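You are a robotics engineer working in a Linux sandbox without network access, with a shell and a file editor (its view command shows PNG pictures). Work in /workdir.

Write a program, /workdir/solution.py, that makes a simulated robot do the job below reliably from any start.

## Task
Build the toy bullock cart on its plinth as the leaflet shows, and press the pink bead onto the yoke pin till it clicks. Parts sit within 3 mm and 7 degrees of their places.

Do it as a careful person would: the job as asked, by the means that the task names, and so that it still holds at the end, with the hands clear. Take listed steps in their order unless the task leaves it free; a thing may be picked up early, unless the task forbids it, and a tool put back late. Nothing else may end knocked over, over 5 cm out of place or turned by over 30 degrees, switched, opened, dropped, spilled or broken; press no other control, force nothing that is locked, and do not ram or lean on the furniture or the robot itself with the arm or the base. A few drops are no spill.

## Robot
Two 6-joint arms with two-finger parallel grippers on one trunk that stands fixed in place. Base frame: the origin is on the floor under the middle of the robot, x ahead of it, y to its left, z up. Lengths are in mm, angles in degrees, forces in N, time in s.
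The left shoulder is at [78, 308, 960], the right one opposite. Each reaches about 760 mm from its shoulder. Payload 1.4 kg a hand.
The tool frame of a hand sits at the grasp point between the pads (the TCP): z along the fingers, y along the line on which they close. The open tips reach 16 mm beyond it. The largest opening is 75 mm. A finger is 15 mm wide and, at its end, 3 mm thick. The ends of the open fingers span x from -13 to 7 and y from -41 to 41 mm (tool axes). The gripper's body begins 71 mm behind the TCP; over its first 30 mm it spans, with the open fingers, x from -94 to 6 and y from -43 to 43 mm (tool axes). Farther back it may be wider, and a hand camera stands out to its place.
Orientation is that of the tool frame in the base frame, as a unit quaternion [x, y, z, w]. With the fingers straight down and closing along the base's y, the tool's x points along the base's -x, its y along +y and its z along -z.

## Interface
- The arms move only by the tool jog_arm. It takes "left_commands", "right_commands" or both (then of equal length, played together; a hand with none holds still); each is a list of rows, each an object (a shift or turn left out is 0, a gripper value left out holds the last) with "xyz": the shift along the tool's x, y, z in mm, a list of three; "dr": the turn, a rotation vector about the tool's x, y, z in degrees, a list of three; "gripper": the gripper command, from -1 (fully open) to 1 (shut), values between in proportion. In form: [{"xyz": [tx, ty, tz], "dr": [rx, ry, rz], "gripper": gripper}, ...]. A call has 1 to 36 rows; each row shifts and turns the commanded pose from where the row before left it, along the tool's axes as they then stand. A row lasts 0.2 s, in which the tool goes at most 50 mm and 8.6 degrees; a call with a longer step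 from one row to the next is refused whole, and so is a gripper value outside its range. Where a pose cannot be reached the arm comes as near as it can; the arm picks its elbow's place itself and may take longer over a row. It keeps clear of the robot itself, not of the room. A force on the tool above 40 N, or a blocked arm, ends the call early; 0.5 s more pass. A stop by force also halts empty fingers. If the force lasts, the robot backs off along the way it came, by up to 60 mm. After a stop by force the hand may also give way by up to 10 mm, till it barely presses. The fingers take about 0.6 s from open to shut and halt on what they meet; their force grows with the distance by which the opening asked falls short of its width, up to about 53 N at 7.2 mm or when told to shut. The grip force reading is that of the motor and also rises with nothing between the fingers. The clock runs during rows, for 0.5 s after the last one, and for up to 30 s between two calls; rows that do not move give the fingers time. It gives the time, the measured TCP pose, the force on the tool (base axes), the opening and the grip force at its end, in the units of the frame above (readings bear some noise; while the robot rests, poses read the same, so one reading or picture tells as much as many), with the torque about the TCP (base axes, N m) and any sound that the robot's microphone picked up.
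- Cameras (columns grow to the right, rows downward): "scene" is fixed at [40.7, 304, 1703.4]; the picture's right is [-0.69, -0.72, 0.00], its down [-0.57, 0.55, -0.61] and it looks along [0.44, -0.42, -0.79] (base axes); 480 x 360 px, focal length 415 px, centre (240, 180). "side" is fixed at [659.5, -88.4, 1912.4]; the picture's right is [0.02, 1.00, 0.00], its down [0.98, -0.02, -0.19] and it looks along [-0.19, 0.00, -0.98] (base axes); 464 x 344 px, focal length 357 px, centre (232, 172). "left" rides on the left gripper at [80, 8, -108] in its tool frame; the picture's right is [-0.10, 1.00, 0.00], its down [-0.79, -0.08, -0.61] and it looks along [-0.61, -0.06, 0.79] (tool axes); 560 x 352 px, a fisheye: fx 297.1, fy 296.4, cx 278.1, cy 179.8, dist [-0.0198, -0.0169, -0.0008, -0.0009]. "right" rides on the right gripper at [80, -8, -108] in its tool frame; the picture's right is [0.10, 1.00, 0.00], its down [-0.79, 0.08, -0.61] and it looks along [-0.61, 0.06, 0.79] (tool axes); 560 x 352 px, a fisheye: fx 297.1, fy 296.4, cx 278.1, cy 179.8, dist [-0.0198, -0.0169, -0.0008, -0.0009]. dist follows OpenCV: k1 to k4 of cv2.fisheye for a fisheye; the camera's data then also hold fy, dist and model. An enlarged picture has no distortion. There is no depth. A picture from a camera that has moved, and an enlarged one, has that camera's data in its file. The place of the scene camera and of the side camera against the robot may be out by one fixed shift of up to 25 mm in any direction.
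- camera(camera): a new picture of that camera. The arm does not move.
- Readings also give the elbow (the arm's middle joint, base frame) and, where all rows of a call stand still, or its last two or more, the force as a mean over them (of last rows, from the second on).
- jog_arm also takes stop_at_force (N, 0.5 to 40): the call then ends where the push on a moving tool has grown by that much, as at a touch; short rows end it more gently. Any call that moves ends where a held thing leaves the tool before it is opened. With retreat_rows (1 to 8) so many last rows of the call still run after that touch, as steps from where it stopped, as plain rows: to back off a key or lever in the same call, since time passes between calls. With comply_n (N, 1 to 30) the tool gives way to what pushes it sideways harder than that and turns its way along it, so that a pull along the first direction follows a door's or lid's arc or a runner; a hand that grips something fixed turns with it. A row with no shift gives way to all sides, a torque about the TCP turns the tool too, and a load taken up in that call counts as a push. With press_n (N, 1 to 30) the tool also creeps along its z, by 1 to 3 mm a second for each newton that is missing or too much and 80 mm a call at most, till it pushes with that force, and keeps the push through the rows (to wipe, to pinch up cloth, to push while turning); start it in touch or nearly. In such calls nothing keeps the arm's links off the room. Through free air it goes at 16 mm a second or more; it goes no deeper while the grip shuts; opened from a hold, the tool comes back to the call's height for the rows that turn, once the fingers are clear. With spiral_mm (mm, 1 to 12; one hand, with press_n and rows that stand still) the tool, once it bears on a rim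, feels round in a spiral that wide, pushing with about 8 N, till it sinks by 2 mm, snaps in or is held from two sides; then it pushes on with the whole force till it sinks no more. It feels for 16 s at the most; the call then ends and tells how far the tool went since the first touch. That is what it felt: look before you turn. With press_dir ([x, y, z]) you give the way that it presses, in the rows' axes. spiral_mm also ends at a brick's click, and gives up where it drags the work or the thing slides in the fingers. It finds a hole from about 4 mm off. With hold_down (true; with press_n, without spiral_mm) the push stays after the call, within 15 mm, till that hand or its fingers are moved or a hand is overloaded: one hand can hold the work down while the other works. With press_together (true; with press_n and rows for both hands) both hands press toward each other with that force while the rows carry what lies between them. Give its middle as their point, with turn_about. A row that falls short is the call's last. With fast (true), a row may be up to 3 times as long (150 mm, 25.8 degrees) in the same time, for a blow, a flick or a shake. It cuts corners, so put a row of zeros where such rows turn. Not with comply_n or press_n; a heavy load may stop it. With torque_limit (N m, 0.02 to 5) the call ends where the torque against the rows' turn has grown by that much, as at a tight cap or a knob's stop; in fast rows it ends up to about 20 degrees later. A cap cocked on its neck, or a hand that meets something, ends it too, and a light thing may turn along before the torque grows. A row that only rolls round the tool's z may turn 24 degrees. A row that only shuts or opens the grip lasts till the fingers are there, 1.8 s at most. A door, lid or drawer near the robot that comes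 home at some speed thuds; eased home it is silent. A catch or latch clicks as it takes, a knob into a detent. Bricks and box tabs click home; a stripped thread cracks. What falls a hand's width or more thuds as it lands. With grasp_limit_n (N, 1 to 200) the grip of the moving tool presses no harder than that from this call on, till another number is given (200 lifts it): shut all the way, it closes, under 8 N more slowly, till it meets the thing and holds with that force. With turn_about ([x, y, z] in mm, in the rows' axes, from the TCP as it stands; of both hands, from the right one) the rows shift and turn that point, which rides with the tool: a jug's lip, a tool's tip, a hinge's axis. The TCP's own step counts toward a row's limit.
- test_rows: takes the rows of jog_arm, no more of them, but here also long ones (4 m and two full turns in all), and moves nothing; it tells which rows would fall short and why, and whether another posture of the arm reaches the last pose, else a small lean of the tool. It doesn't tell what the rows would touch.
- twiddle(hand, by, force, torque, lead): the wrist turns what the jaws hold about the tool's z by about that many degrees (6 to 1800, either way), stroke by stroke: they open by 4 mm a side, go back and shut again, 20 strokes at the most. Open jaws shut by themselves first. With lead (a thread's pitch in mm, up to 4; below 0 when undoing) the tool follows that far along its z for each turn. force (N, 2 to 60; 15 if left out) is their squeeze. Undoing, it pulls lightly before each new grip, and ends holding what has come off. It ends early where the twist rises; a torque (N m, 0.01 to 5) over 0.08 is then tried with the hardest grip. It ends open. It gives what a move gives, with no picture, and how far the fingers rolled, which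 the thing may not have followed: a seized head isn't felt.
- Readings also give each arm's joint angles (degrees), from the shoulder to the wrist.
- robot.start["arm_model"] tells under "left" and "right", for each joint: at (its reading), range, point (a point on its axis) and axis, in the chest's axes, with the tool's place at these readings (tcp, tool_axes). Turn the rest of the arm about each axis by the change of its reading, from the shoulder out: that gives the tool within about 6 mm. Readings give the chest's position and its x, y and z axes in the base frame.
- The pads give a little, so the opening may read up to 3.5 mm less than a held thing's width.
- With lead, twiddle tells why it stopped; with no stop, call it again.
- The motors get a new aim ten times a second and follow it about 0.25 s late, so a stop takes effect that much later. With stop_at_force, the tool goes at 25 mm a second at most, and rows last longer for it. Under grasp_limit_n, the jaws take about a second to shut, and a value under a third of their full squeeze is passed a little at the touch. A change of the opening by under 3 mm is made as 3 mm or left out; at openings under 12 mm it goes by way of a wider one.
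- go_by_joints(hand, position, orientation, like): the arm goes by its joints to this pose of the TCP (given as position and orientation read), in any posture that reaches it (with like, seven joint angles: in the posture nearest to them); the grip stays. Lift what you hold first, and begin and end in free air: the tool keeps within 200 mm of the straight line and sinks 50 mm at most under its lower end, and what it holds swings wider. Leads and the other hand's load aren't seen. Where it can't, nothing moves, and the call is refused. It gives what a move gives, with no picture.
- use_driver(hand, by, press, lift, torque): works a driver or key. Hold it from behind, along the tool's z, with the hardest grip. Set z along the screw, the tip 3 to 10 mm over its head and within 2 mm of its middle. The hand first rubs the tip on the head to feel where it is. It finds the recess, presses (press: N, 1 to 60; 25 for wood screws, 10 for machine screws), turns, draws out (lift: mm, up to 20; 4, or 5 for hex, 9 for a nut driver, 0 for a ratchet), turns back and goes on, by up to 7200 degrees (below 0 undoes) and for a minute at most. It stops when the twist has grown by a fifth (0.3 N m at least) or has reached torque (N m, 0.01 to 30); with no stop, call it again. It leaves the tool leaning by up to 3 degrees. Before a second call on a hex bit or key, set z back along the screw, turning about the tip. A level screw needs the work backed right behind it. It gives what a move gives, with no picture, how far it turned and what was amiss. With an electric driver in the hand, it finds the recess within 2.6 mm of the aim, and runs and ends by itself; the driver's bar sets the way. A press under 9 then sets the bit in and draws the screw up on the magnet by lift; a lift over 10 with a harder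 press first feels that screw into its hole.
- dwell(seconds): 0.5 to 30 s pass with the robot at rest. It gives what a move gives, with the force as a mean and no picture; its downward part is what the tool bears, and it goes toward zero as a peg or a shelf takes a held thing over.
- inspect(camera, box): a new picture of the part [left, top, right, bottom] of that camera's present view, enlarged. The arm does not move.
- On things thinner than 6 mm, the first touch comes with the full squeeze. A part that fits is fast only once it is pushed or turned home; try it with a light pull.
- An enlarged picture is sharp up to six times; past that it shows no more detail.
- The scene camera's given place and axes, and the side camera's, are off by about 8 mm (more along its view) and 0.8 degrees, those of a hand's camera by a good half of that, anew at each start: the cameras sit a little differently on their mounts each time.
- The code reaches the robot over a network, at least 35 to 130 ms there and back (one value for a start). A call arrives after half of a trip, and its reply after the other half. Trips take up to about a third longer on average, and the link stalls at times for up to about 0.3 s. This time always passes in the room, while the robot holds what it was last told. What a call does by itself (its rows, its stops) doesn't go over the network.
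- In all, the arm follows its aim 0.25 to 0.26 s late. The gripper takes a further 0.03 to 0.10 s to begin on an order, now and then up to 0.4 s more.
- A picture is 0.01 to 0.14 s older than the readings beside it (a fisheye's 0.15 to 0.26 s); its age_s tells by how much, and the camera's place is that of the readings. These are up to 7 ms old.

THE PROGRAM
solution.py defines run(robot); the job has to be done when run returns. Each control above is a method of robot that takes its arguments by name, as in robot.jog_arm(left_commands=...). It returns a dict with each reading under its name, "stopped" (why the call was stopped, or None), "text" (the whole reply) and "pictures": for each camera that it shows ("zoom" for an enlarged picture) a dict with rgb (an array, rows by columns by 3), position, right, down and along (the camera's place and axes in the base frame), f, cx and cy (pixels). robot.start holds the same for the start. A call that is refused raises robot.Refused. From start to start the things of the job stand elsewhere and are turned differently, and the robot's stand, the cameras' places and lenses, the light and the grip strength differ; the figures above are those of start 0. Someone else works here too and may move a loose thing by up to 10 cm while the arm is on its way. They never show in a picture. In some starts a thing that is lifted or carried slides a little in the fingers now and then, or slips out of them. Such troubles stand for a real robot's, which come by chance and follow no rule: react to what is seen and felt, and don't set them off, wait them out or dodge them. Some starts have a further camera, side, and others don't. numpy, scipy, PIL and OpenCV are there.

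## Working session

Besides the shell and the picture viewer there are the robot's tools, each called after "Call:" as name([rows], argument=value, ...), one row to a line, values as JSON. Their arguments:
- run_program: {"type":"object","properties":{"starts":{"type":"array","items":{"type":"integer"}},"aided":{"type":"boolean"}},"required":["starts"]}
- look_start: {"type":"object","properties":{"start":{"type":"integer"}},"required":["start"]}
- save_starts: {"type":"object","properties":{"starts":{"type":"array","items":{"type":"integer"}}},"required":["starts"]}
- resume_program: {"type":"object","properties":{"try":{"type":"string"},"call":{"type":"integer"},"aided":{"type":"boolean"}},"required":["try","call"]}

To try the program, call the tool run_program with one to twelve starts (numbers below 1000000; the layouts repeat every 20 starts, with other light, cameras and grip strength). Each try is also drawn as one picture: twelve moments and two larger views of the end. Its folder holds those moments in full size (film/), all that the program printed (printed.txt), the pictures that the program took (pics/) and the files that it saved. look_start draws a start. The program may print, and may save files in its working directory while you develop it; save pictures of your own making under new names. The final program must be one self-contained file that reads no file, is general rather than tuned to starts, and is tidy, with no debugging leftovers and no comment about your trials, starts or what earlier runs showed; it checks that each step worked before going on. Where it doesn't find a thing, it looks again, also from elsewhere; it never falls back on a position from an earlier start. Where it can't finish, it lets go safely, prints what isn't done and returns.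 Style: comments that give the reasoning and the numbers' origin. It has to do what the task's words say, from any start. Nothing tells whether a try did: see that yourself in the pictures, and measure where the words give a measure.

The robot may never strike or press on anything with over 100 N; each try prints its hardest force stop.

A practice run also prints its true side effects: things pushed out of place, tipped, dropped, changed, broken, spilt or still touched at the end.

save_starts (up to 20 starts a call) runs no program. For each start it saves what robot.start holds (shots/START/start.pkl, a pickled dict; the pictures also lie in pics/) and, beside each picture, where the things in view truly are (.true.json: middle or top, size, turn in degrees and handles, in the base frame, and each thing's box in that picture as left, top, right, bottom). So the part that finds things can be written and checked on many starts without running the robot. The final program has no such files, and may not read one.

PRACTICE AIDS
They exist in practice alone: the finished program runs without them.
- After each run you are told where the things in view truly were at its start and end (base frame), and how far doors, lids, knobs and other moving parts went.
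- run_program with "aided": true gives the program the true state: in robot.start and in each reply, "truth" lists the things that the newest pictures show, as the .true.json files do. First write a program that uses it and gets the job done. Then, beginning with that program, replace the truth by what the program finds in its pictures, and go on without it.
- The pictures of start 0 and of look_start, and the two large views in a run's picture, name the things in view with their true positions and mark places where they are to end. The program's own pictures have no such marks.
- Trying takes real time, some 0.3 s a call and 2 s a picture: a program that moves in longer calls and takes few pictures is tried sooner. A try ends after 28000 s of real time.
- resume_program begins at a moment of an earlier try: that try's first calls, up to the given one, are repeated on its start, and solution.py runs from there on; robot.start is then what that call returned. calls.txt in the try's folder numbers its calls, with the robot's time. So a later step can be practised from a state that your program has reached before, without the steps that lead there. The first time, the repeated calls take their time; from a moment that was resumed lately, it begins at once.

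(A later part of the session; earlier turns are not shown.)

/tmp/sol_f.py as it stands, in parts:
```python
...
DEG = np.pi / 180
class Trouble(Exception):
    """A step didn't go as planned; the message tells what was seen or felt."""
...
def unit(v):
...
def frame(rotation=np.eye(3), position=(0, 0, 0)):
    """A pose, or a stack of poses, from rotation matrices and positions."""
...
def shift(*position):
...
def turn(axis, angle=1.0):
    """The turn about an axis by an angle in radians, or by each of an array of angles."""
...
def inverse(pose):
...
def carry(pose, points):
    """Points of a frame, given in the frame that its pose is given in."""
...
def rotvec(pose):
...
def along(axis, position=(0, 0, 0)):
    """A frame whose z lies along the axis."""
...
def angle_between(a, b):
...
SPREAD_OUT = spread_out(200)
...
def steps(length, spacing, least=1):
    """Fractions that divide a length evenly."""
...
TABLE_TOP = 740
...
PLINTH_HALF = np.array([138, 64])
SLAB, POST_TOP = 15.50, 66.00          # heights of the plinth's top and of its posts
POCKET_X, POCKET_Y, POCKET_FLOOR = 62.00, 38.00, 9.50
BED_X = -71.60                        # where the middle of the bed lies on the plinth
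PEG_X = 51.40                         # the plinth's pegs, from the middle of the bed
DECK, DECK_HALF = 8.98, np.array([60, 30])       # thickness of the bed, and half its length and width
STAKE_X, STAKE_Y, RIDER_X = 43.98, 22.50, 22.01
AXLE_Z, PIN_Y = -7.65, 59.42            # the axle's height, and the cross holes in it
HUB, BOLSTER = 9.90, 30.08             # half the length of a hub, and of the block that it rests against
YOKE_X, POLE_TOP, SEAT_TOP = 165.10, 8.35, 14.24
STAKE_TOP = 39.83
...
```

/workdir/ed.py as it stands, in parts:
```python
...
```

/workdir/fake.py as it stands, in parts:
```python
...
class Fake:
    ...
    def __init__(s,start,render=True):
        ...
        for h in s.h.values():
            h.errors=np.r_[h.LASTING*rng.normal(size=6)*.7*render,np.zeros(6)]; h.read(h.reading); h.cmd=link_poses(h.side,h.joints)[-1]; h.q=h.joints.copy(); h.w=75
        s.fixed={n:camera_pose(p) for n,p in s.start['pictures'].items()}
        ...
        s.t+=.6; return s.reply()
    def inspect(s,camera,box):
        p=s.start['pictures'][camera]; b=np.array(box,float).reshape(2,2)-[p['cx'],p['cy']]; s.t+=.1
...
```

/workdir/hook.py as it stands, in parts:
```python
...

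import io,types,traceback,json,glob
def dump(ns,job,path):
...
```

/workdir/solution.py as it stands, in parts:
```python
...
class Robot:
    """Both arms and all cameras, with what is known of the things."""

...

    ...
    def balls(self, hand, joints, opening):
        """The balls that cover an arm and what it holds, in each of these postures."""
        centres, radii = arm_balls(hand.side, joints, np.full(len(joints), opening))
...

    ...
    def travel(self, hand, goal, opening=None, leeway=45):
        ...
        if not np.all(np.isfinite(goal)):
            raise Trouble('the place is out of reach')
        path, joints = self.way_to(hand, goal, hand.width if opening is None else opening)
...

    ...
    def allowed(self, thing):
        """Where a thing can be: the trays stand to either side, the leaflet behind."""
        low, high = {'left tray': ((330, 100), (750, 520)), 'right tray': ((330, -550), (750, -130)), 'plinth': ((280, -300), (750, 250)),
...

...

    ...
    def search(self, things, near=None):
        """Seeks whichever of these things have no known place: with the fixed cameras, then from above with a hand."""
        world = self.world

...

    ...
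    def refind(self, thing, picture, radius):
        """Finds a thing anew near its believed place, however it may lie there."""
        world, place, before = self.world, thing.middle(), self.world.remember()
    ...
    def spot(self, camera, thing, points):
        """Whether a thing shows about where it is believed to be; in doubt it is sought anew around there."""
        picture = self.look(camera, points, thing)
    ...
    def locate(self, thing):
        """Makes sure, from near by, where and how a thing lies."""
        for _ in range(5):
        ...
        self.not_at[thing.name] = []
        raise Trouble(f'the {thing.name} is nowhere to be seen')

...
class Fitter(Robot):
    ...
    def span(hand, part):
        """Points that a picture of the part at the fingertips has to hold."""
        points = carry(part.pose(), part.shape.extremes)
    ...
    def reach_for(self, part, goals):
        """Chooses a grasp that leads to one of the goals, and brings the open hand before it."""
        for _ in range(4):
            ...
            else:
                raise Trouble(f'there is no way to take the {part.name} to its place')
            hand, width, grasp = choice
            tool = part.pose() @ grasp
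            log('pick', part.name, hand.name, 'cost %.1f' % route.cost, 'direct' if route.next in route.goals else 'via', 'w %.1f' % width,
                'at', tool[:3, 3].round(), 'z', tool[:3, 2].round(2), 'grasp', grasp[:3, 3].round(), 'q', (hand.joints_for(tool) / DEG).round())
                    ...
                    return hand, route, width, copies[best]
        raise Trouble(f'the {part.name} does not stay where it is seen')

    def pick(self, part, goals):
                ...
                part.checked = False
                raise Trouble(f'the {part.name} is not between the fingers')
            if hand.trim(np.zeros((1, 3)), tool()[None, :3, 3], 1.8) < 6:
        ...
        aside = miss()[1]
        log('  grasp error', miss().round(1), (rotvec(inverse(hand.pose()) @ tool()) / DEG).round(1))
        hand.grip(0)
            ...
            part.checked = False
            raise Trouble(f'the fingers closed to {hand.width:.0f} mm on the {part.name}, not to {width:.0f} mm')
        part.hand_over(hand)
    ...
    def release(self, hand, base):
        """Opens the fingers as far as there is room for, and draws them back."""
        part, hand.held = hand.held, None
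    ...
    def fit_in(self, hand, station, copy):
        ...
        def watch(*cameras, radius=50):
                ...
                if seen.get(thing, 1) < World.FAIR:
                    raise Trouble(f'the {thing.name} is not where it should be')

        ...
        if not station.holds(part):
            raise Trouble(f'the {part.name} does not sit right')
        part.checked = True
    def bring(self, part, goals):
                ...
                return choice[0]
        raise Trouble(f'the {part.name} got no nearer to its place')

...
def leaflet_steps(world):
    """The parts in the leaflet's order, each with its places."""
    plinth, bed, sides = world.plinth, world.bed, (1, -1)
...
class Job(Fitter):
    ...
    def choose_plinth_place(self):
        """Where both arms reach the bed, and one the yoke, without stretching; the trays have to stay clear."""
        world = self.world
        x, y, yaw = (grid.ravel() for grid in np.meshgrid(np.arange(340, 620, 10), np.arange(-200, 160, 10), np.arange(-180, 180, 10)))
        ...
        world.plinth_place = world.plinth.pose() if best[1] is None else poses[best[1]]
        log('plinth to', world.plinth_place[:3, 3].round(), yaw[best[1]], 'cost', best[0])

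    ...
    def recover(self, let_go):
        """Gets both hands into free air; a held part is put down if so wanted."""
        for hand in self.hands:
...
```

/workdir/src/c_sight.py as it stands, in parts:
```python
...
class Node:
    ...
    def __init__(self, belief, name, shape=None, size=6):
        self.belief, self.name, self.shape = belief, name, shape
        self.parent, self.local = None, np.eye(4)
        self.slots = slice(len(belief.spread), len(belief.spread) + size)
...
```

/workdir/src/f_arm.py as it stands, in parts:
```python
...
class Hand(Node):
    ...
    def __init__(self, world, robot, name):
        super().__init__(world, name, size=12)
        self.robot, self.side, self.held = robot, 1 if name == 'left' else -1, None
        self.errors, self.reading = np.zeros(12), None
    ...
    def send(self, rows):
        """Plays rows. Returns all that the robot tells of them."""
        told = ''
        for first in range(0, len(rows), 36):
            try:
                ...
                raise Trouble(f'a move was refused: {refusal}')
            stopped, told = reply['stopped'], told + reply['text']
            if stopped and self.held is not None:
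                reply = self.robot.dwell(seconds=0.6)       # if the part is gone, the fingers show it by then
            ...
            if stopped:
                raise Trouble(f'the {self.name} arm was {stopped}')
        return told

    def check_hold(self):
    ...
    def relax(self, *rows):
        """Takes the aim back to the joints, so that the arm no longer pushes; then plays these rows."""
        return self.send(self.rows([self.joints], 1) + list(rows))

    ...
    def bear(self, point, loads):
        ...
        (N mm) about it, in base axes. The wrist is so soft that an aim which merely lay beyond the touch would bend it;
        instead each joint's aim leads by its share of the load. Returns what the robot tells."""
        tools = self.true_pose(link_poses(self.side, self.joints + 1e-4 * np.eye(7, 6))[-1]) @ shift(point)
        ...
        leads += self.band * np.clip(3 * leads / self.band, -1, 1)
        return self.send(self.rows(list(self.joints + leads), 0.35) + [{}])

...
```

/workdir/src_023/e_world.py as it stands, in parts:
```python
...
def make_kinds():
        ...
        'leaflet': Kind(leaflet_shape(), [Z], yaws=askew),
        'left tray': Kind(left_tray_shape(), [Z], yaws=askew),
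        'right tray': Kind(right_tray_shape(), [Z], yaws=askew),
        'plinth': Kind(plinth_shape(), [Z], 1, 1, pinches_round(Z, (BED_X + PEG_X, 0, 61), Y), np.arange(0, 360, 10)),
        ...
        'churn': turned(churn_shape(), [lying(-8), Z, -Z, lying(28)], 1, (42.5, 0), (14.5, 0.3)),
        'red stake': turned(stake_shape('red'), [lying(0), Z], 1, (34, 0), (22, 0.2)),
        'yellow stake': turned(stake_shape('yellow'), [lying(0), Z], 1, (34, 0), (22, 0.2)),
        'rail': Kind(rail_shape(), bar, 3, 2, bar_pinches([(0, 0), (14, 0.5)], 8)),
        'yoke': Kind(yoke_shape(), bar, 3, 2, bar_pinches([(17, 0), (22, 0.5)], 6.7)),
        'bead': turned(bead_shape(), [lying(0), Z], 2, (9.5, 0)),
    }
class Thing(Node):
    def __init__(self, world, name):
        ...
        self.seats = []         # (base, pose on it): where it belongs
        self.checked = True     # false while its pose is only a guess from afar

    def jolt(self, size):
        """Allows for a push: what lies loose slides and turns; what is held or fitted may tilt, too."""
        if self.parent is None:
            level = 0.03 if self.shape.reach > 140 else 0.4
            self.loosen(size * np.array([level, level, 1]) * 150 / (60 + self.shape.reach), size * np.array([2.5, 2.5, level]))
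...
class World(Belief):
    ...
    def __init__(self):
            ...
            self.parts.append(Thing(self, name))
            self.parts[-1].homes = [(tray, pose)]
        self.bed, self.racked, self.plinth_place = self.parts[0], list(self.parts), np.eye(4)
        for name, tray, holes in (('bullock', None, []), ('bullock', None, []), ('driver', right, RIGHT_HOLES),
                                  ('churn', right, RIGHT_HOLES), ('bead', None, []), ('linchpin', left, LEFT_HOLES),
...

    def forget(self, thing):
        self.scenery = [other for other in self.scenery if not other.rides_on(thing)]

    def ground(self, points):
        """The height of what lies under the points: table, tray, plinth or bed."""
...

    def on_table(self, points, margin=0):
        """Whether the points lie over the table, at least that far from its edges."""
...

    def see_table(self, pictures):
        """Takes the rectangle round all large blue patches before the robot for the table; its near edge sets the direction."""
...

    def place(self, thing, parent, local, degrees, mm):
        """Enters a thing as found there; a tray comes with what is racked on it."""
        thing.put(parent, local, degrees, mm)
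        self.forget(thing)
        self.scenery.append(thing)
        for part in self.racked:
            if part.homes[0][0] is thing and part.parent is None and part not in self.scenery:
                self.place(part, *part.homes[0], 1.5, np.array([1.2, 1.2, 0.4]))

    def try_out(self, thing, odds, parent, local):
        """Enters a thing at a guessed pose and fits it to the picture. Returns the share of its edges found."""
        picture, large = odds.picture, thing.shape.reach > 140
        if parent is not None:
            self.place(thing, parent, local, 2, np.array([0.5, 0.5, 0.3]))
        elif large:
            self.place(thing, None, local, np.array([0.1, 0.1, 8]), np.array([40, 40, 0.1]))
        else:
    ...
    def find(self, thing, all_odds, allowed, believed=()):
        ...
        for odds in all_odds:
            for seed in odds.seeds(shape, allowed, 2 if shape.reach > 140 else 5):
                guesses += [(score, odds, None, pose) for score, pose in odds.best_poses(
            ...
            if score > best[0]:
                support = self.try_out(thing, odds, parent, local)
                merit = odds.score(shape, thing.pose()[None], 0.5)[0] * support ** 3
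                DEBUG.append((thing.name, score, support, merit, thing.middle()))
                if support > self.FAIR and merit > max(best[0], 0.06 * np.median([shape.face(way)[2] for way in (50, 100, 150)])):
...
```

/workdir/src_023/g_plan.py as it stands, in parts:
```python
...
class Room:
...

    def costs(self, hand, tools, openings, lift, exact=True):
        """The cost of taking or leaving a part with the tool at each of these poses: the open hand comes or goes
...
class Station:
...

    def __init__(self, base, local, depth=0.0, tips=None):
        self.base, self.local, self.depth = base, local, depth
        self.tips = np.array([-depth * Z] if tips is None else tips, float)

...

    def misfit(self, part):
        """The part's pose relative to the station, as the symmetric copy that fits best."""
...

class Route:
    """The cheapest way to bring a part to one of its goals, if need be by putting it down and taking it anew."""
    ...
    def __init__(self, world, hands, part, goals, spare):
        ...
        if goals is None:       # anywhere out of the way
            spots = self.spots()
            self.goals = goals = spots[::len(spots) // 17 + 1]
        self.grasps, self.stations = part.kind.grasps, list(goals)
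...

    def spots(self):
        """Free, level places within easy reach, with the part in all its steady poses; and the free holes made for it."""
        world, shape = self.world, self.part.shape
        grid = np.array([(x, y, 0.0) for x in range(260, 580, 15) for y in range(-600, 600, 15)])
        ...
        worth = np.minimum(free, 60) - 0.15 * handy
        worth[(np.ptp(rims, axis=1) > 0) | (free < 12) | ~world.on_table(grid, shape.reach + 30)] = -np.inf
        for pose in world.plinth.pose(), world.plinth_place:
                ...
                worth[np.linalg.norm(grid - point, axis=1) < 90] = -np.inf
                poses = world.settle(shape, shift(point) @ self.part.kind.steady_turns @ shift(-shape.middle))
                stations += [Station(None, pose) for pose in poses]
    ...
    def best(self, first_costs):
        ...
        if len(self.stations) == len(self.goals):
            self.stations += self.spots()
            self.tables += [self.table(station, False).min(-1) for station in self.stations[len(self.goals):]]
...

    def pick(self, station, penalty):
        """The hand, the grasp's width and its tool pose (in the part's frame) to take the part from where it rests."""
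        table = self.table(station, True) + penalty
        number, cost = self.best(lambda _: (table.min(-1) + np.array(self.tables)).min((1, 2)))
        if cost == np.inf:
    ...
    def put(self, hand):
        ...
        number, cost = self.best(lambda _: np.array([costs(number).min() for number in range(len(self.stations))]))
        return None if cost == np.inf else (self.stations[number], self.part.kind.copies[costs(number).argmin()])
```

```bash
cd /workdir && cat > /tmp/e2.py <<'E'
from ed import edit
edit('c',
("""        self.belief, self.name, self.shape = belief, name, shape
""","""        self.belief, self.name, self.shape = belief, name, shape
"""))
edit('e',
("turned(bead_shape(), [lying(0), Z], 2, (9.5, 0))","turned(bead_shape(), [lying(0), Z, -Z], 2, (9.5, 0))"),
("        self.checked = True     # false while its pose is only a guess from afar\n",
"""        self.checked = True     # false while its pose is only a guess from afar
        self.support = 0.0      # the share of its edges that showed when it was last found
        self.large = self.shape.reach > 140         # plinth, trays and leaflet, which can only stand flat on the table
        self.grips = []         # (hand, grasp): how it has been taken so far
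"""),
("0.03 if self.shape.reach > 140 else 0.4","0.03 if self.large else 0.4"),
("""            self.parts[-1].homes = [(tray, pose)]
""","""            self.parts[-1].homes = [(tray, pose)]
            self.parts[-1].put(tray, pose, 1.5, np.array([1.2, 1.2, 0.4]))
"""),
("    def forget(self, thing):","    def ground(self, points):",
'''    def hide(self, thing):
        self.scenery = [other for other in self.scenery if not other.rides_on(thing)]

    def lose(self, thing):
        """A thing that isn't where it was believed to be has no place till it is found again."""
        self.hide(thing)
        thing.hand_over(None)
        thing.checked = False

'''),
("    def on_table(self, points, margin=0):","    def see_table(self, pictures):",
'''    def on_table(self, points, margins):
        """Whether the points lie over the table, at least that far from its near edge and from its sides."""
        low, high = self.table.shape.points.min(0)[:2] + margins, self.table.shape.points.max(0)[:2] - margins
        points = carry(inverse(self.table.pose()), points)[..., :2]
        return np.all((points > low) & (points < high), -1)

'''),
("    def place(self, thing, parent, local, degrees, mm):","    def try_out(",
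'''    def place(self, thing, parent, local, degrees, mm):
        """Enters a thing as found there, with the parts that are racked on it or fitted to it."""
        thing.put(parent, local, degrees, mm)
        self.hide(thing)
        self.scenery += [thing] + [part for part in self.parts if part is not thing and part.rides_on(thing)]

'''),
("        picture, large = odds.picture, thing.shape.reach > 140\n","        picture = odds.picture\n"),
("        elif large:\n","        elif thing.large:\n"),
("2 if shape.reach > 140 else 5","2 if thing.large else 5"),
("                support = self.try_out(thing, odds, parent, local)\n                merit = odds.score(shape, thing.pose()[None], 0.5)[0] * support ** 3\n",
"""                thing.support = support = self.try_out(thing, odds, parent, local)
                # Of two poses that fit alike, the one in a rack or seat is the likelier.
                merit = odds.score(shape, thing.pose()[None], 0.5)[0] * support ** 3 * (1 if parent is None else 1.3)
"""),
)
edit('g',
("    def __init__(self, base, local, depth=0.0, tips=None):\n        self.base, self.local, self.depth = base, local, depth\n",
"    def __init__(self, base, local, depth=0.0, tips=None, play=0.4):\n        self.base, self.local, self.depth, self.play = base, local, depth, play\n"),
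("    def misfit(self, part):","class Route:",
'''    def copy_for(self, part):
        """The symmetric copy of this pose that the part is nearest to."""
        poses = inverse(self.pose() @ part.kind.copies) @ part.pose()
        return part.kind.copies[np.argmax(np.trace(poses, axis1=1, axis2=2))]

    def misfit(self, part):
        """The part's pose relative to its place."""
        return inverse(self.pose()) @ part.pose() @ inverse(self.copy_for(part))

    def miss(self, part):
        """Where its tips are, from their places and along the station's axes."""
        return carry(self.misfit(part), self.tips) - self.tips

    def tilt(self, part):
        misfit = self.misfit(part)
        return angle_between(misfit[:3, 2], Z) if part.kind.round else np.linalg.norm(rotvec(misfit))

    def holds(self, part):
        """Whether the part sits here, with some margin to the 3 mm and 7 degrees that are allowed."""
        miss = self.miss(part)
        return abs(miss[:, 2]).max() < 2.3 and np.linalg.norm(miss[:, :2], axis=1).max() < 2.2 + self.play and self.tilt(part) < 6 * DEG

    def engages(self, part):
        """Whether the part has at least begun to go in."""
        miss = self.miss(part)
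        return (np.all((miss[:, 2] > -4) & (miss[:, 2] < self.depth - 3)) and self.tilt(part) < 14 * DEG
                and np.linalg.norm(miss[:, :2], axis=1).max() < 2.6 + self.play)

    def assume(self, part, height, doubt):
        """Takes the part to be in here, that high (give or take the doubt) and turned about its axis as it was."""
        misfit, axis = self.misfit(part), abs(self.local[:3, 2])
        local = self.local @ shift(height * Z) @ turn(Z, np.arctan2(misfit[1, 0], misfit[0, 0])) @ self.copy_for(part)
        tilt = min(2.5, 150 * self.play / part.shape.reach)
        part.put(self.base, local, tilt + axis * (4 if part.kind.round else 0.5), self.play + axis * (doubt - self.play))


'''),
("    def costs(self, hand, tools, openings, lift, exact=True):","    def costs(self, hand, tools, openings, lift, exact=True):"),
("world.on_table(grid, shape.reach + 30)","world.on_table(grid, shape.reach + np.array([30, 60]))"),
("    def spots(self):\n        \"\"\"Free, level places within easy reach, with the part in all its steady poses; and the free holes made for it.\"\"\"\n",
 "    def spots(self, turns):\n        \"\"\"Free, level places within easy reach, with the part turned in all these ways; and the free holes made for it.\"\"\"\n"),
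("shift(point) @ self.part.kind.steady_turns @ shift(-shape.middle)","shift(point) @ turns @ shift(-shape.middle)"),
("            spots = self.spots()\n","            spots = self.spots(part.kind.steady_turns)\n"),
("self.stations += self.spots()","self.stations += self.spots(self.part.kind.steady_turns)"),
("    def pick(self, station, penalty):","        number, cost = self.best(lambda _: (table.min",
'''    def pick(self, station):
        """The hand, the grasp's width and its tool pose (in the part's frame) to take the part from where it rests.
        A grasp that has been used before has evidently not done the job, so others are preferred."""
        table = self.table(station, True)
        for hand, grasp in self.part.grips:
            changes = inverse(grasp) @ self.grasps.tools
            distances = np.linalg.norm(changes[..., :3, 3], axis=-1) / 12 + np.linalg.norm(changes[..., :3, :3] - np.eye(3), axis=(2, 3))
            table[self.hands.index(hand)] += 3 * np.exp(-distances.min(1, keepdims=True) / 0.6)
'''),
("        return None if cost == np.inf else (self.stations[number], self.part.kind.copies[costs(number).argmin()])\n",
'''        if cost < np.inf:
            return self.stations[number], self.part.kind.copies[costs(number).argmin()]
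        # It is held so awkwardly that it can only be let go just above a free place, however it may then fall.
        for station in self.spots(turn(Z, np.arange(-60, 61, 30) * DEG) @ frame(self.part.pose()[:3, :3])):
            for height in (0, 6, 14) * (not station.depth):
                tool = shift(height * Z) @ station.pose() @ inverse(self.part.local)
                if self.room.costs(hand, tool[None], np.array([hand.width + 8]), station.lift())[0] < np.inf:
                    return Station(None, shift(height * Z) @ station.pose()), np.eye(4)
        raise Trouble(f'there is no place for the {self.part.name} as it is held')
'''),
)
E
python /tmp/e2.py; cat t_plan.py; cat t_survey.py
```

```text
import sys,time; sys.path.insert(0,'/workdir')
from dev import *
globals().update(load('g'))
t=time.time(); W=World(); print('world',time.time()-t, len(HAND_BALLS))
for n,k in W.kinds.items():
    if k.pinches:
        t=time.time(); g=Grasps(k); print(n,g.tools.shape[:2],np.unique(g.widths.round(1)),'%.1f s'%(time.time()-t))
import sys,time; sys.path.insert(0,'/workdir')
from dev import *
from kin0 import picT
globals().update(load('e'))
W0=World(); mem=W0.remember()
cam=Node(W0,'scene'); mem=W0.remember()
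def survey(s,cn='scene',verbose=False):
    W=W0; W.restore(mem); d='/workdir/runs/%s_start%d/'%('010' if s<10 else '011',s); t0=time.time()
    P={k:pk(d+cn+'_'+k)['pic'] for k in 'LMR'}
    T=picT(P['L']); cam.put(None,frame(Rotation.from_matrix(T[:3,:3]).as_matrix(),T[:3,3]),.8,14)
    pics={k:Picture(P[k],cam) for k in P}
    for k in P: pics[k].raw=P[k]['rgb']
    raw=pk('/workdir/shots/%d/start'%s)['pictures'][cn]; pw=Picture(raw,cam); pw.raw=raw['rgb']; pics['W']=pw
    W.see_table(pics.values()); res={}
    odds={k:Odds(pics[k],W.scenery) for k in P}; O=list(odds.values())
    reg=lambda x0,x1,y0,y1:(lambda p:(p[...,0]>x0)&(p[...,0]<x1)&(p[...,1]>y0)&(p[...,1]<y1))
    del DEBUG[:]
    res['lt']=W.find(W.left_tray,O,reg(350,750,100,500))
    res['rt']=W.find(W.right_tray,O,reg(350,750,-550,-150))
    res['pl']=W.find(W.plinth,O,reg(300,750,-250,200))
    for k in P: W.track(pics[k],[t for t in W.scenery if t is not W.table])
    res['lf']=W.find(W.leaflet,[Odds(pw,W.scenery)],lambda p:(p[...,0]>700)&(p[...,0]<1100)&(abs(p[...,1])<500))
    W.see_table(pics.values()); O=[Odds(pics[k],W.scenery) for k in P]
    t1=time.time()
    for th in W.parts[len(W.racked):]: W.find(th,O,reg(250,850,-750,650))
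    out='%d %.1f %.1f '%(s,t1-t0,time.time()-t1)+' '.join(k for k,v in res.items() if not v)+' missing: '+' '.join(t.name for t in W.parts if t not in W.scenery)
    for t in truth(s):
        for nm in('plinth','bed','linchpin','bullock','churn'):
            if t['name'].endswith(nm):
                c=[(np.linalg.norm(p.middle()[:2]-t['centre'][:2]),np.degrees(np.arccos(min(1,p.pose()[2,2]))),np.degrees(np.arctan2(p.pose()[1,0],p.pose()[0,0]))) for p in W.scenery if p.name==nm]
                if c:
                    e,tl,yw=min(c); yw=(yw-t['yaw']+180)%360-180
                    if e>30 or abs(tl-t['tilt'])>20 or (nm in('plinth','bed','bullock') and t['tilt']<5 and abs(yw)>8): out+=' | %s off %.0f tilt %.0f/%.0f yaw %.0f'%(nm,e,tl,t['tilt'],yw)
    out+=' table %s %s'%(carry(W.table.pose(),W.table.shape.points.min(0)*[1,0,0])[0].round(),(W.table.shape.points[:,1].min().round(),W.table.shape.points[:,1].max().round()))
    print(out.replace('np.float64',''),flush=True)
    if verbose:
        for n,a,b,c,m in DEBUG: print('   %-10s %7.0f %.2f %7.0f'%(n,a,b,c),m.round())
    return pics
if __name__=='__main__':
    ss=[int(a) for a in sys.argv[2:]]; ims=[]
    for s in ss:
        pics=survey(s,sys.argv[1],len(ss)==1)
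        ims+=[overlay(W0,pics[k],W0.scenery,flip=False) for k in 'LMRW']
    sheet(ims,'out',2 if len(ss)==1 else 4,760 if len(ss)==1 else 480)
```

```bash
cd /workdir && python - <<'E'
import re,collections,numpy as np
S=collections.defaultdict(list); J=collections.Counter()
for r in('022_start1','022_start3','023_start1','023_start3'):
    for l in open('runs/%s/log.txt'%r):
        m=re.search(r'look (left|right) j(\d) (.*)',l)
        if m:
            J[m[2]]+=1
            for n,v in re.findall(r'(\w+) (\d\.\d+)',m[3]): S[n].append(float(v))
print(J)
for n,v in S.items(): print(n,len(v),np.quantile(v,[.05,.25,.5,.75,.95]).round(2))
import pickle,dev
ns=dev.load('b')
L=dev.pk('/workdir/layouts'); print(type(L),L[0].keys() if isinstance(L[0],dict) else L[0])
for s in range(20):
    lo=L[s]['tb'][1]; T=L[s][0][1]
    P=np.array([ (np.linalg.inv(T)@L[s][k][1])[:3,3] for k in L[s] if k!='tb' and k>=17])
    print(s,np.round(lo),'near %.0f right %.0f left(1185) %.0f'%((P[:,0]-lo[0]).min(),(P[:,1]-lo[1]).min(),(lo[1]+1185-P[:,1]).min()), L[s]['tb'][2:] )
E
```

```text
Counter({'0': 115, '1': 42, '3': 35})
linch 32 [0.02 0.15 0.2  0.36 0.41]
bullo 37 [0.18 0.53 0.61 0.64 0.69]
plint 111 [0.04 0.5  0.64 0.72 0.82]
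tray 56 [0.   0.05 0.15 0.27 0.83]
bed 102 [0.39 0.58 0.7  0.75 0.82]
leafl 4 [0.21 0.22 0.24 0.29 0.39]
stake 16 [0.1  0.71 0.74 0.78 0.81]
wheel 38 [0.11 0.37 0.75 0.77 0.8 ]
drive 16 [0.09 0.59 0.76 0.78 0.82]
churn 10 [0.77 0.78 0.8  0.81 0.84]
<class 'dict'> dict_keys([0, 1, 2, 3, 4, 5, 6, 7, 8, 9, 10, 11, 12, 13, 14, 15, 16, 17, 18, 19, 20, 21, 22, 23, 'tb'])
0 [ 367. -616.   -1.] near 39 right 126 left(1185) 137 ()
1 [ 326. -570.   -1.] near 27 right 177 left(1185) 369 ()
2 [ 292. -519.   -1.] near 68 right 95 left(1185) 139 ()
3 [ 327. -634.   -1.] near 55 right 127 left(1185) 144 ()
4 [ 349. -585.   -1.] near 39 right 123 left(1185) 134 ()
5 [ 393. -566.   -1.] near 59 right 131 left(1185) 144 ()
6 [ 336. -619.   -1.] near 41 right 68 left(1185) 139 ()
7 [ 294. -542.   -1.] near 68 right 133 left(1185) 136 ()
8 [ 280. -513.   -1.] near 46 right 131 left(1185) 209 ()
9 [ 233. -471.   -1.] near 30 right 104 left(1185) 143 ()
10 [ 301. -469.   -1.] near 61 right 149 left(1185) 137 ()
11 [ 284. -633.   -1.] near 102 right 129 left(1185) 134 ()
12 [ 233. -523.   -1.] near 18 right 138 left(1185) 138 ()
13 [ 326. -529.   -1.] near 28 right 100 left(1185) 132 ()
14 [ 320. -524.   -1.] near 30 right 140 left(1185) 139 ()
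15 [ 346. -476.   -1.] near 79 right 139 left(1185) 114 ()
16 [ 248. -521.   -1.] near 35 right 108 left(1185) 116 ()
17 [ 238. -504.   -1.] near 57 right 106 left(1185) 329 ()
18 [ 329. -469.   -1.] near 30 right 135 left(1185) 123 ()
19 [ 356. -575.   -1.] near 27 right 193 left(1185) 137 ()
```

```bash
cd /workdir && python - <<'E'
from ed import edit
edit('a',("from scipy.spatial import ConvexHull, cKDTree\n","from scipy.spatial import ConvexHull, cKDTree\nfrom scipy.spatial.distance import cdist\n"))
edit('e',("        self.grips = []  ","        self.good = world.GOOD - 0.08 * (name in ('bullock', 'plinth', 'bed'))      # many of their edges are faint\n        self.grips = []  "))
E
cat > src/h_move.py <<'E'


# ---------------------------------------------------------------- getting about, and looking

def around(point, radius):
    return point + radius * SPREAD_OUT


class Robot:
    """Both arms and all cameras, with what is known of the things."""

    PARKED = np.array([75, -5, 95, 80, 0, 0]) * DEG       # the left hand up and out to its side
    APART = 60      # a little nearer to each other, the robot holds the arms back by itself

    def __init__(self, robot):
        self.world = World()
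        self.hands = [Hand(self.world, robot, name) for name in ('left', 'right')]
        self.cameras = [Camera(self.world, robot, name) for name in ('scene', 'side') if name in robot.start['pictures']]
        self.not_at = {name: [] for name in self.world.kinds}      # places that looked right from afar, and weren't

    def other(self, hand):
        return self.hands[hand is self.hands[0]]

    @staticmethod
    def balls(hand, joints, opening):
        """The balls that cover an arm and what it holds, in each of these postures."""
        centres, radii = arm_balls(hand.side, joints, np.full(len(joints), opening))
        tools = link_poses(hand.side, joints)[-1]
        if hand.held is not None:
            points = hand.held.shape.points
            points = np.vstack([points[(steps(100, 1) * len(points)).astype(int)], hand.held.shape.extremes[::2]])
            centres = np.hstack([centres, carry(tools @ hand.held.local, points)])
            radii = np.r_[radii, np.full(len(points), 2)]
        return carry(hand.true_pose(tools) @ inverse(tools), centres), radii

    def gaps_between_arms(self, hand, joints, others=()):
        """For each posture, the gap to the other arm as it stands and in the other postures given."""
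        other = self.other(hand)
        (mine, radii), (theirs, their_radii) = (
            (centres[:, few], radii[few]) for centres, radii in (
                self.balls(hand, joints, OPEN), self.balls(other, np.array([other.joints, *others]), other.width))
            for few in [(radii > 10) | (np.arange(len(radii)) % 6 == 0)])
        gaps = [(cdist(mine.reshape(-1, 3), centres) - their_radii).min(1) for centres in theirs]
        return (np.min(gaps, 0).reshape(len(joints), -1) - radii).min(1)

    def way_to(self, hand, goal, opening):
        """Postures that lead to the goal clear of all things, by raising the arm at either end if need be. The other
        arm is in the way only if it holds something. Returns the room to spare, the path and all postures along it."""
        room, best = Room(self.world, hand.held), (-np.inf,)
        detours = [(first, last, 0) for first, last in sorted(itertools.product((0, 6, 13, 22, 34), repeat=2), key=sum)]
        for first, last, aside in detours + [(up, up, aside) for aside in (20, 40) for up in (0, 13)]:
            ends = [joints + DEG * np.array([hand.side * aside, -up, 0, 0, 0, 0])
                    for joints, up in ((hand.joints, first), (goal, last)) if up or aside]
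            path = [hand.joints, *np.clip(np.reshape(ends, (-1, 6)), LOWEST - 5 * DEG, HIGHEST), goal]
            joints = np.vstack([np.linspace(a, b, int(abs(b - a).max() / (2 * DEG)) + 2) for a, b in zip(path, path[1:])])
            centres, radii = self.balls(hand, joints, max(opening, hand.width))
            gaps = room.gaps(centres, radii)
            if self.other(hand).held is not None:
                gaps = np.minimum(gaps, self.gaps_between_arms(hand, joints) - self.APART + Room.FAR)
            # Near its ends a way can't be clearer than they are.
            travel = np.r_[0, np.cumsum(np.linalg.norm(np.diff(centres[:, 0], axis=0), axis=1))]
            needed = np.minimum(np.minimum(gaps[0] + 0.15 * travel, gaps[-1] + 0.15 * (travel[-1] - travel)), Room.FAR) - 4
            if (gaps - needed).min() > best[0]:
                best = (gaps - needed).min(), path[1:], joints
            if best[0] >= 0:
                break
        return best

    def travel(self, hand, goal, opening=None, elbow_room=50):
        """Takes an arm through free air to a posture. The other arm makes way, and leaves it that much room there."""
        if not np.all(np.isfinite(goal)):
            raise Trouble('the place is out of reach')
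        _, path, joints = self.way_to(hand, goal, hand.width if opening is None else opening)
        gaps = self.gaps_between_arms(hand, joints)
        if gaps.min() < min(self.APART, gaps[0] - 5) or gaps[-1] < self.APART + elbow_room:
            self.park(self.other(hand))
        hand.go(path, opening=opening)

    def park(self, hand):
        """Takes an empty hand out of the way; a part is never carried beyond the table."""
        goal = self.PARKED * (hand.side, 1, 1, 1, 1, 1)
        if hand.held is None and abs(goal - hand.joints).max() > 5 * DEG:
            hand.go(self.way_to(hand, goal, hand.width)[1])

    def viewpoints(self, hand, target, distances, steep, others):
        """For each direction of sight, the handiest posture in which the arm is clear of all else, with its cost."""
        azimuth, down, distance, roll = (grid.reshape(-1, 12) for grid in np.meshgrid(
            np.arange(-180, 180, 15) * DEG, np.arange(12, 90, 11) * DEG, distances, np.arange(0, 360, 30) * DEG, indexing='ij'))
        # The fingers fill one half of the picture, so the target goes into the other half.
        cameras = (shift(target) @ turn(Z, azimuth) @ turn(Y, down + 90 * DEG) @ turn(Z, roll)
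                   @ shift(-distance[..., None] * Z) @ turn(X, -15 * DEG))
        joints = hand.joints_for(cameras @ inverse(hand.camera.local))
        costs = np.nan_to_num(strain(joints) + ((down / DEG - steep) / 25) ** 2 + (distance - distances[0]) / 120
                              + 0.6 * np.linalg.norm(joints - hand.joints, axis=-1), nan=np.inf, posinf=np.inf)
        joints, costs = joints[np.arange(len(costs)), costs.argmin(1)], costs.min(1)
        usable = np.flatnonzero(np.isfinite(costs))
        if len(usable) and self.other(hand).held is not None:
            usable = usable[self.gaps_between_arms(hand, joints[usable], others) > self.APART + 5]
        if len(usable):
            usable = usable[Room(self.world).gaps(*self.balls(hand, joints[usable], OPEN)) > 22]
        best = {k // len(distances): k for k in usable[np.argsort(-costs[usable])]}
        return [(costs[k], hand, joints[k]) for k in best.values()]

    def rank_views(self, hands, target, distances, steep, judge=None, sights=(), others=()):
        """Postures of these hands, if empty, in which the camera looks at the target from about that steeply above
        (degrees), best first. The judge tells the cost of what a camera would see; earlier lines of sight are shunned."""
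        options = sum((self.viewpoints(hand, target, distances, steep, others) for hand in hands if hand.held is None), [])
        ranked, real = [], self.world.remember()
        for cost, hand, joints in sorted(options, key=lambda option: option[0])[:60]:
            if cost < min([option[0] for option in ranked], default=np.inf) or len(ranked) < 4:
                hand.stand(joints, OPEN)
                sight = unit(target - hand.camera.pose()[:3, 3])
                cost += sum(5 * np.exp(-(angle_between(sight, other) / (30 * DEG)) ** 2) for other in sights)
                ranked.append((cost + (0 if judge is None else judge(hand.camera)), hand, joints, sight))
                self.world.restore(real)
        return sorted(ranked, key=lambda option: option[0])

    def take_view(self, ranked, sights):
        """Goes to the first of these views to which there is a clear way. Returns its camera, or None."""
        for _, hand, joints, sight in ranked[:8]:
            if self.way_to(hand, joints, OPEN)[0] > -8:
                self.travel(hand, joints, OPEN, 0)
                sights.append(sight)
                return hand.camera

    def view(self, things, points, distances, steep, sights):
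        """Brings a hand's camera to where a picture of these points shows most of these things."""
        def judge(camera):
            shown = [min(1, e.worth.sum() / 30) for e in self.world.edges(camera.preview(points), things, 50)]
            return 8 * (1 - sum(shown) / len(things))

        target = (points.min(0) + points.max(0)) / 2
        return self.take_view(self.rank_views(self.hands, target, distances, steep, judge if things else None, sights), sights)

    def look(self, camera, points, *focus):
        """Takes a picture of these points and corrects the belief by it. If a thing in focus doesn't fit, the picture
        is read again, allowing for a small and then a large jolt. The picture then tells each thing's support."""
        world, picture = self.world, camera.zoom(points)
        things = [thing for thing in world.scenery if isinstance(thing, Thing) and (not focus or thing.large or any(
            np.linalg.norm(thing.middle() - other.middle()) < other.shape.reach + 60 for other in focus))]
        things += [finger for hand in self.hands for finger in hand.fingers if camera.hand is not None]
        before, best, strays = world.remember(), -np.inf, []
        for jolt in (0, 1, 3):
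            for hand in self.hands:     # the joints have some play even at rest
                hand.wander(0.7 + 12 * jolt ** 2 * (hand is camera.hand or hand.held in focus))
            for thing in strays:
                thing.jolt(jolt)
            edges = world.track(picture, things)
            support = {e.thing: e.support for e in edges}
            worth = sum(support.get(thing, world.FAIR) for thing in focus) - 0.03 * jolt
            if worth > best:
                best, picture.support, after = worth, support, world.remember()
                picture.edges, picture.jolt = edges, jolt  # DEV
            world.restore(before)
            strays += [thing for thing in focus if support.get(thing, 1) < thing.good - 0.05 * (jolt > 0) and thing not in strays]
            if all(picture.support.get(thing, 1) >= thing.good - 0.07 * (jolt > 0) for thing in focus):
                break
        world.restore(after)
        return picture

    def allowed(self, thing):
        """Where a thing can be: the trays stand to either side, the leaflet behind."""
        low, high = {'left tray': ((280, 50), (800, 570)), 'right tray': ((280, -600), (800, -80)), 'plinth': ((230, -350), (800, 300)),
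                     'leaflet': ((680, -500), (1100, 500))}.get(thing.name, ((200, -750), (850, 750)))

        def allowed(points):
            fine = np.all((points[..., :2] > low) & (points[..., :2] < high), -1)
            if not thing.large:
                fine = fine & self.world.on_table(points, (8, 40))
            for place in self.not_at[thing.name]:
                fine = fine & (np.linalg.norm((points - place)[..., :2], axis=-1) > 18)
            return fine
        return allowed

    def seek_in(self, pictures, things):
        world = self.world
        all_odds = [Odds(picture, world.scenery) for picture in pictures]
        for thing in things:
            if thing not in world.scenery and world.find(thing, all_odds, self.allowed(thing)):
                # Of a tray, a look from afar is enough.
                thing.checked = thing.large and thing is not world.plinth
                if thing.large:
                    for picture in pictures:
                        world.track(picture, [other for other in world.scenery if other.rides_on(thing)])

    @staticmethod
    def patch(x, y, half_x, half_y):
        return np.array([(x + a, y + b, z) for a in (-half_x, half_x) for b in (-half_y, half_y) for z in (TABLE_TOP, TABLE_TOP + 60)])

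    def search(self, things):
        """Seeks whichever of these things have no known place: with the fixed cameras, then from above with a hand."""
        world = self.world

        def missing():
            return [thing for thing in things if thing not in world.scenery]

        for camera in self.cameras:
            if missing():
                for hand in self.hands:
                    self.park(hand)
                pictures = [self.look(camera, self.patch(520, y, 260, 250)) for y in (-400, -30, 340)]
                if world.table not in world.scenery:
                    wide = camera.zoom(self.patch(620, 0, 400, 700) + 250 * np.outer(np.arange(8) == 7, Z))
                    world.see_table(pictures + [wide])
                    self.seek_in(pictures, [world.left_tray, world.right_tray, world.plinth])
                    self.seek_in([wide], [world.leaflet])
                self.seek_in(pictures, things)
        edge = world.table.pose()[0, 3] + world.table.shape.points[:, 0].min()
        places = [np.array([edge + x, y, TABLE_TOP + 20]) for x in (110, 330) for y in (-480, -240, 0, 240, 480)]
        while missing() and places:
            # The search spreads from where the thing was last seen or, at first, from the side where such parts are kept.
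            first = missing()[0]
            hint = first.middle() if first.local[:3, 3].any() else (500, 350 if first.name in ('linchpin', 'bead') else -450, TABLE_TOP)
            points = self.patch(*places.pop(np.argmin(np.linalg.norm(np.subtract(places, hint), axis=1)))[:2], 140, 150)
            camera = self.view([], points, (300, 360), 70, [])
            if camera is not None:
                self.seek_in([self.look(camera, points)], things)
        return not missing()

    def refind(self, thing, picture, radius):
        """Finds a thing anew near its believed place, however it may lie there."""
        world, place, before = self.world, thing.middle(), self.world.remember()
        end_for_end = shift(thing.shape.middle) @ turn(X, np.pi) @ shift(-thing.shape.middle)
        believed = [(None, thing.pose())] + [(None, thing.pose() @ end_for_end)] * thing.kind.round
        world.hide(thing)
        found = world.find(thing, [Odds(picture, world.scenery)],
                           lambda points: np.linalg.norm((points - place)[..., :2], axis=-1) < radius, believed)
        if not found:
            world.restore(before)
        thing.checked = found
        return found

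    def spot(self, camera, thing, points):
        """Whether a thing shows about where it is believed to be; in doubt it is sought anew around there."""
        picture = self.look(camera, points, thing)
        thing.support = picture.support.get(thing, 0)
        return thing.support >= thing.good or self.refind(thing, picture, 20 + thing.shape.reach / 2)

    def inspect_closely(self, thing):
        """Whether the thing is near its believed place. One clear view is enough, or two poor ones that agree."""
        sights, places, reach = [], [], thing.shape.reach
        for _ in range(3):
            points = around(thing.middle(), reach + 40)
            camera = self.view([thing], points, reach + np.array([170, 240, 320]), 70 if thing.parent is None else 50, sights)
            if camera is None:
                break
            if (self.spot(camera, thing, points) if thing.large else self.refind(thing, self.look(camera, points), 45)
                    ) or self.refind(thing, self.look(camera, around(thing.middle(), reach + 120)), 150):
                if thing.support > thing.good - 0.05 or any(np.linalg.norm(thing.middle() - place) < 8 for place in places):
                    return True
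                places.append(thing.middle())
            elif not places and (thing.parent is None or len(sights) > 1):
                break
        return False

    def locate(self, thing):
        """Makes sure, from near by, where and how a thing lies."""
        if isinstance(thing.parent, Thing):
            self.locate(thing.parent)
        for _ in range(5):
            if thing in self.world.scenery and thing.checked:
                return
            if not self.search([thing]):
                break
            thing.checked = self.inspect_closely(thing)
            if not thing.checked:
                self.not_at[thing.name].append(thing.middle())
                self.world.lose(thing)
        self.not_at[thing.name] = []
        if not (thing in self.world.scenery and thing.checked):
            raise Trouble(f'the {thing.name} is nowhere to be seen')
E
cat > src/i_job.py <<'E'


# ---------------------------------------------------------------- picking and fitting

def near_fingers(hand, part):
    """Points that a picture of the part at the fingertips has to hold."""
    points, tips = carry(part.pose(), part.shape.extremes), carry(hand.pose(), 10 * Z)
    return np.vstack([points[np.linalg.norm(points - tips, axis=1) < 110], around(tips, 45)])


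class Fitting:
    """One go at fitting a held part, while the camera of its hand and that of the other hand watch from two sides."""

    def __init__(self, fitter, hand, station, copy):
        self.fitter, self.hand, self.station, self.copy = fitter, hand, station, copy
        self.part, self.watcher, self.sights = hand.held, None, []

    def tool(self, gap):
        """The tool's pose with the part's tips that far before the mouths."""
        station = self.station
        return shift((station.depth + gap) * station.way_out()) @ station.pose() @ self.copy @ inverse(self.part.local)

    def tips(self):
        return carry(self.part.local @ inverse(self.copy), self.station.tips)

    def height(self):
        return self.station.miss(self.part)[:, 2].max()

    def gap(self):
        return self.station.miss(self.part)[:, 2].min() - self.station.depth

    def doubt(self):
        """The covariance of the tips against their base, along the station's axes."""
        axes = self.station.pose()[:3, :3]
        return np.mean([axes.T @ self.part.doubt(self.station.base, mouth) @ axes for mouth in self.station.mouths()], 0)

    def doubt_across(self):
        return np.sqrt(np.linalg.eigvalsh(self.doubt()[:2, :2])[-1])

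    def scene(self):
        """What the pictures have to hold: the part, and enough of the base to tell where the mouths are."""
        middle, base = self.station.mouths().mean(0), self.station.base
        points = carry(base.pose(), base.shape.points[::5])
        return np.vstack([points[np.linalg.norm(points - middle, axis=1) < 100], around(middle, 45), near_fingers(self.hand, self.part)])

    def watch(self, *cameras):
        """Looks through these cameras, or through both."""
        seen, base = {}, self.station.base
        for camera in cameras or [self.hand.camera] + [self.watcher] * (self.watcher is not None):
            before = self.station.miss(self.part)  # DEV
            for thing, support in self.fitter.look(camera, self.scene(), self.part, base).support.items():
                seen[thing] = max(support, seen.get(thing, 0))
            log('   miss', self.station.miss(self.part).round(2).tolist(), 'was', before.round(1).tolist(), (rotvec(self.station.misfit(self.part)) / DEG).round(1), 'sd', np.sqrt(np.diag(self.doubt())).round(2))
        for thing in base, self.part:
            if not cameras and seen.get(thing, 1) < World.FAIR - 0.05:
                thing.checked = thing is self.hand.held
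                raise Trouble(f'the {thing.name} is not where it should be')

    def post_watcher(self):
        """Brings the other camera to where it will tell most about the tips, once they are just before the mouths."""
        fitter, world, hand, station = self.fitter, self.fitter.world, self.hand, self.station
        things, real, home = [self.part, station.base, *hand.fingers], world.remember(), self.tool(-station.depth)

        def judge(camera):
            world.foresee(camera.preview(points), things)
            return 14 * self.doubt_across() + 4 * np.sqrt(self.doubt()[2, 2])

        postures = [joints for joints in hand.joints_for(np.array([self.tool(6), home, home @ shift(-BACK_OFF * Z)]))
                    if np.all(np.isfinite(joints))] + [hand.joints]
        hand.stand(postures[0], hand.width)
        hand.wander(10)
        points = self.scene()
        world.foresee(hand.camera.preview(points), things)
        ranked = fitter.rank_views([fitter.other(hand)], station.mouths().mean(0) + 5 * station.way_out(), (180, 230, 290, 360), 32,
                                   judge, self.sights, postures)
        world.restore(real)
        camera = fitter.take_view(ranked, self.sights)
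        log('   views', len(ranked), [(round(r[0], 1), r[3].round(2).tolist()) for r in ranked[:3]], 'took', camera and self.sights[-1].round(2))
        if camera is not None:
            self.watcher = camera
            self.watch(camera)

    def approach(self):
        self.fitter.travel(self.hand, self.hand.joints_for(self.tool(25)))
        self.part.loosen(1, 0.3)
        self.watch(self.hand.camera)
        self.post_watcher()

    def line_up(self, aside):
        """Brings the tips before the mouths, till a look finds no more than a small correction to be made."""
        hand, station = self.hand, self.station
        for count in range(7):
            if self.gap() > 17 or station.tilt(self.part) > (2.2 + 0.7 * count) * DEG:
                hand.slide(self.tool(13), pace=0.3)     # with all joints at work it may stray by 4 mm
                hand.trim(self.tips(), station.mouths() + aside, 1.5, station.way_out(), 7)
            else:
                moved = hand.trim(self.tips(), station.mouths() + aside, 0.6, station.way_out(), 5)
                if moved < 2.5:
                    return
                if moved == np.inf:
                    self.back_out()
            self.watch()
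            if self.doubt_across() > 0.65 and len(self.sights) < 2:
                self.post_watcher()
        raise Trouble(f'the {self.part.name} can not be lined up')

    def back_out(self):
        hand, way, gap = self.hand, self.station.way_out(), self.gap()
        if gap < -3:
            hand.withdraw((9 - gap) * way, 0.2)
        else:       # by one joint, so that the others keep their aim
            hand.go([hand.led_on(self.tips(), way, max(7 - gap, 4))], 0.2, free=False)
        self.fitter.shaken(hand)

    def wiggle(self, force, sideways):
        """Pushes the part in lightly, with a growing push all round and a twist to and fro."""
        axes, angles = self.station.pose()[:3, :3], np.arange(18) * 60 * DEG
        sizes = np.linspace(0.45, 1, len(angles)) * sideways
        sizes[[0, -1]] = 0
        pushes = np.c_[sizes * np.cos(angles), sizes * np.sin(angles), np.full(len(angles), -force)]
        twists = np.outer(100 * sizes * np.sin(0.75 * angles) * (not self.part.kind.round), Z)
        self.hand.bear(self.tips().mean(0), np.c_[pushes @ axes.T, twists @ axes.T])
        log('   wiggled', self.station.miss(self.part).round(2).tolist())

    def enter(self):
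        """Gets the tips into the mouths. After two misses the pictures are taken to be a little off, and it aims aside."""
        hand, station = self.hand, self.station
        for misses, offset in enumerate([(0, 0), (0, 0), (0, 1), (0, -1), (1, 0), (-1, 0)]):
            aside = 1.2 * station.pose()[:3, :2] @ np.linalg.eigh(self.doubt()[:2, :2])[1] @ offset
            self.line_up(aside)
            hand.stab(self.tips(), station.mouths() + aside, station.way_out(), min(station.depth + 2, 11))
            log('   stabbed', station.miss(self.part).round(2).tolist(), 'lag', ((hand.aim - hand.joints) / DEG).round(1))
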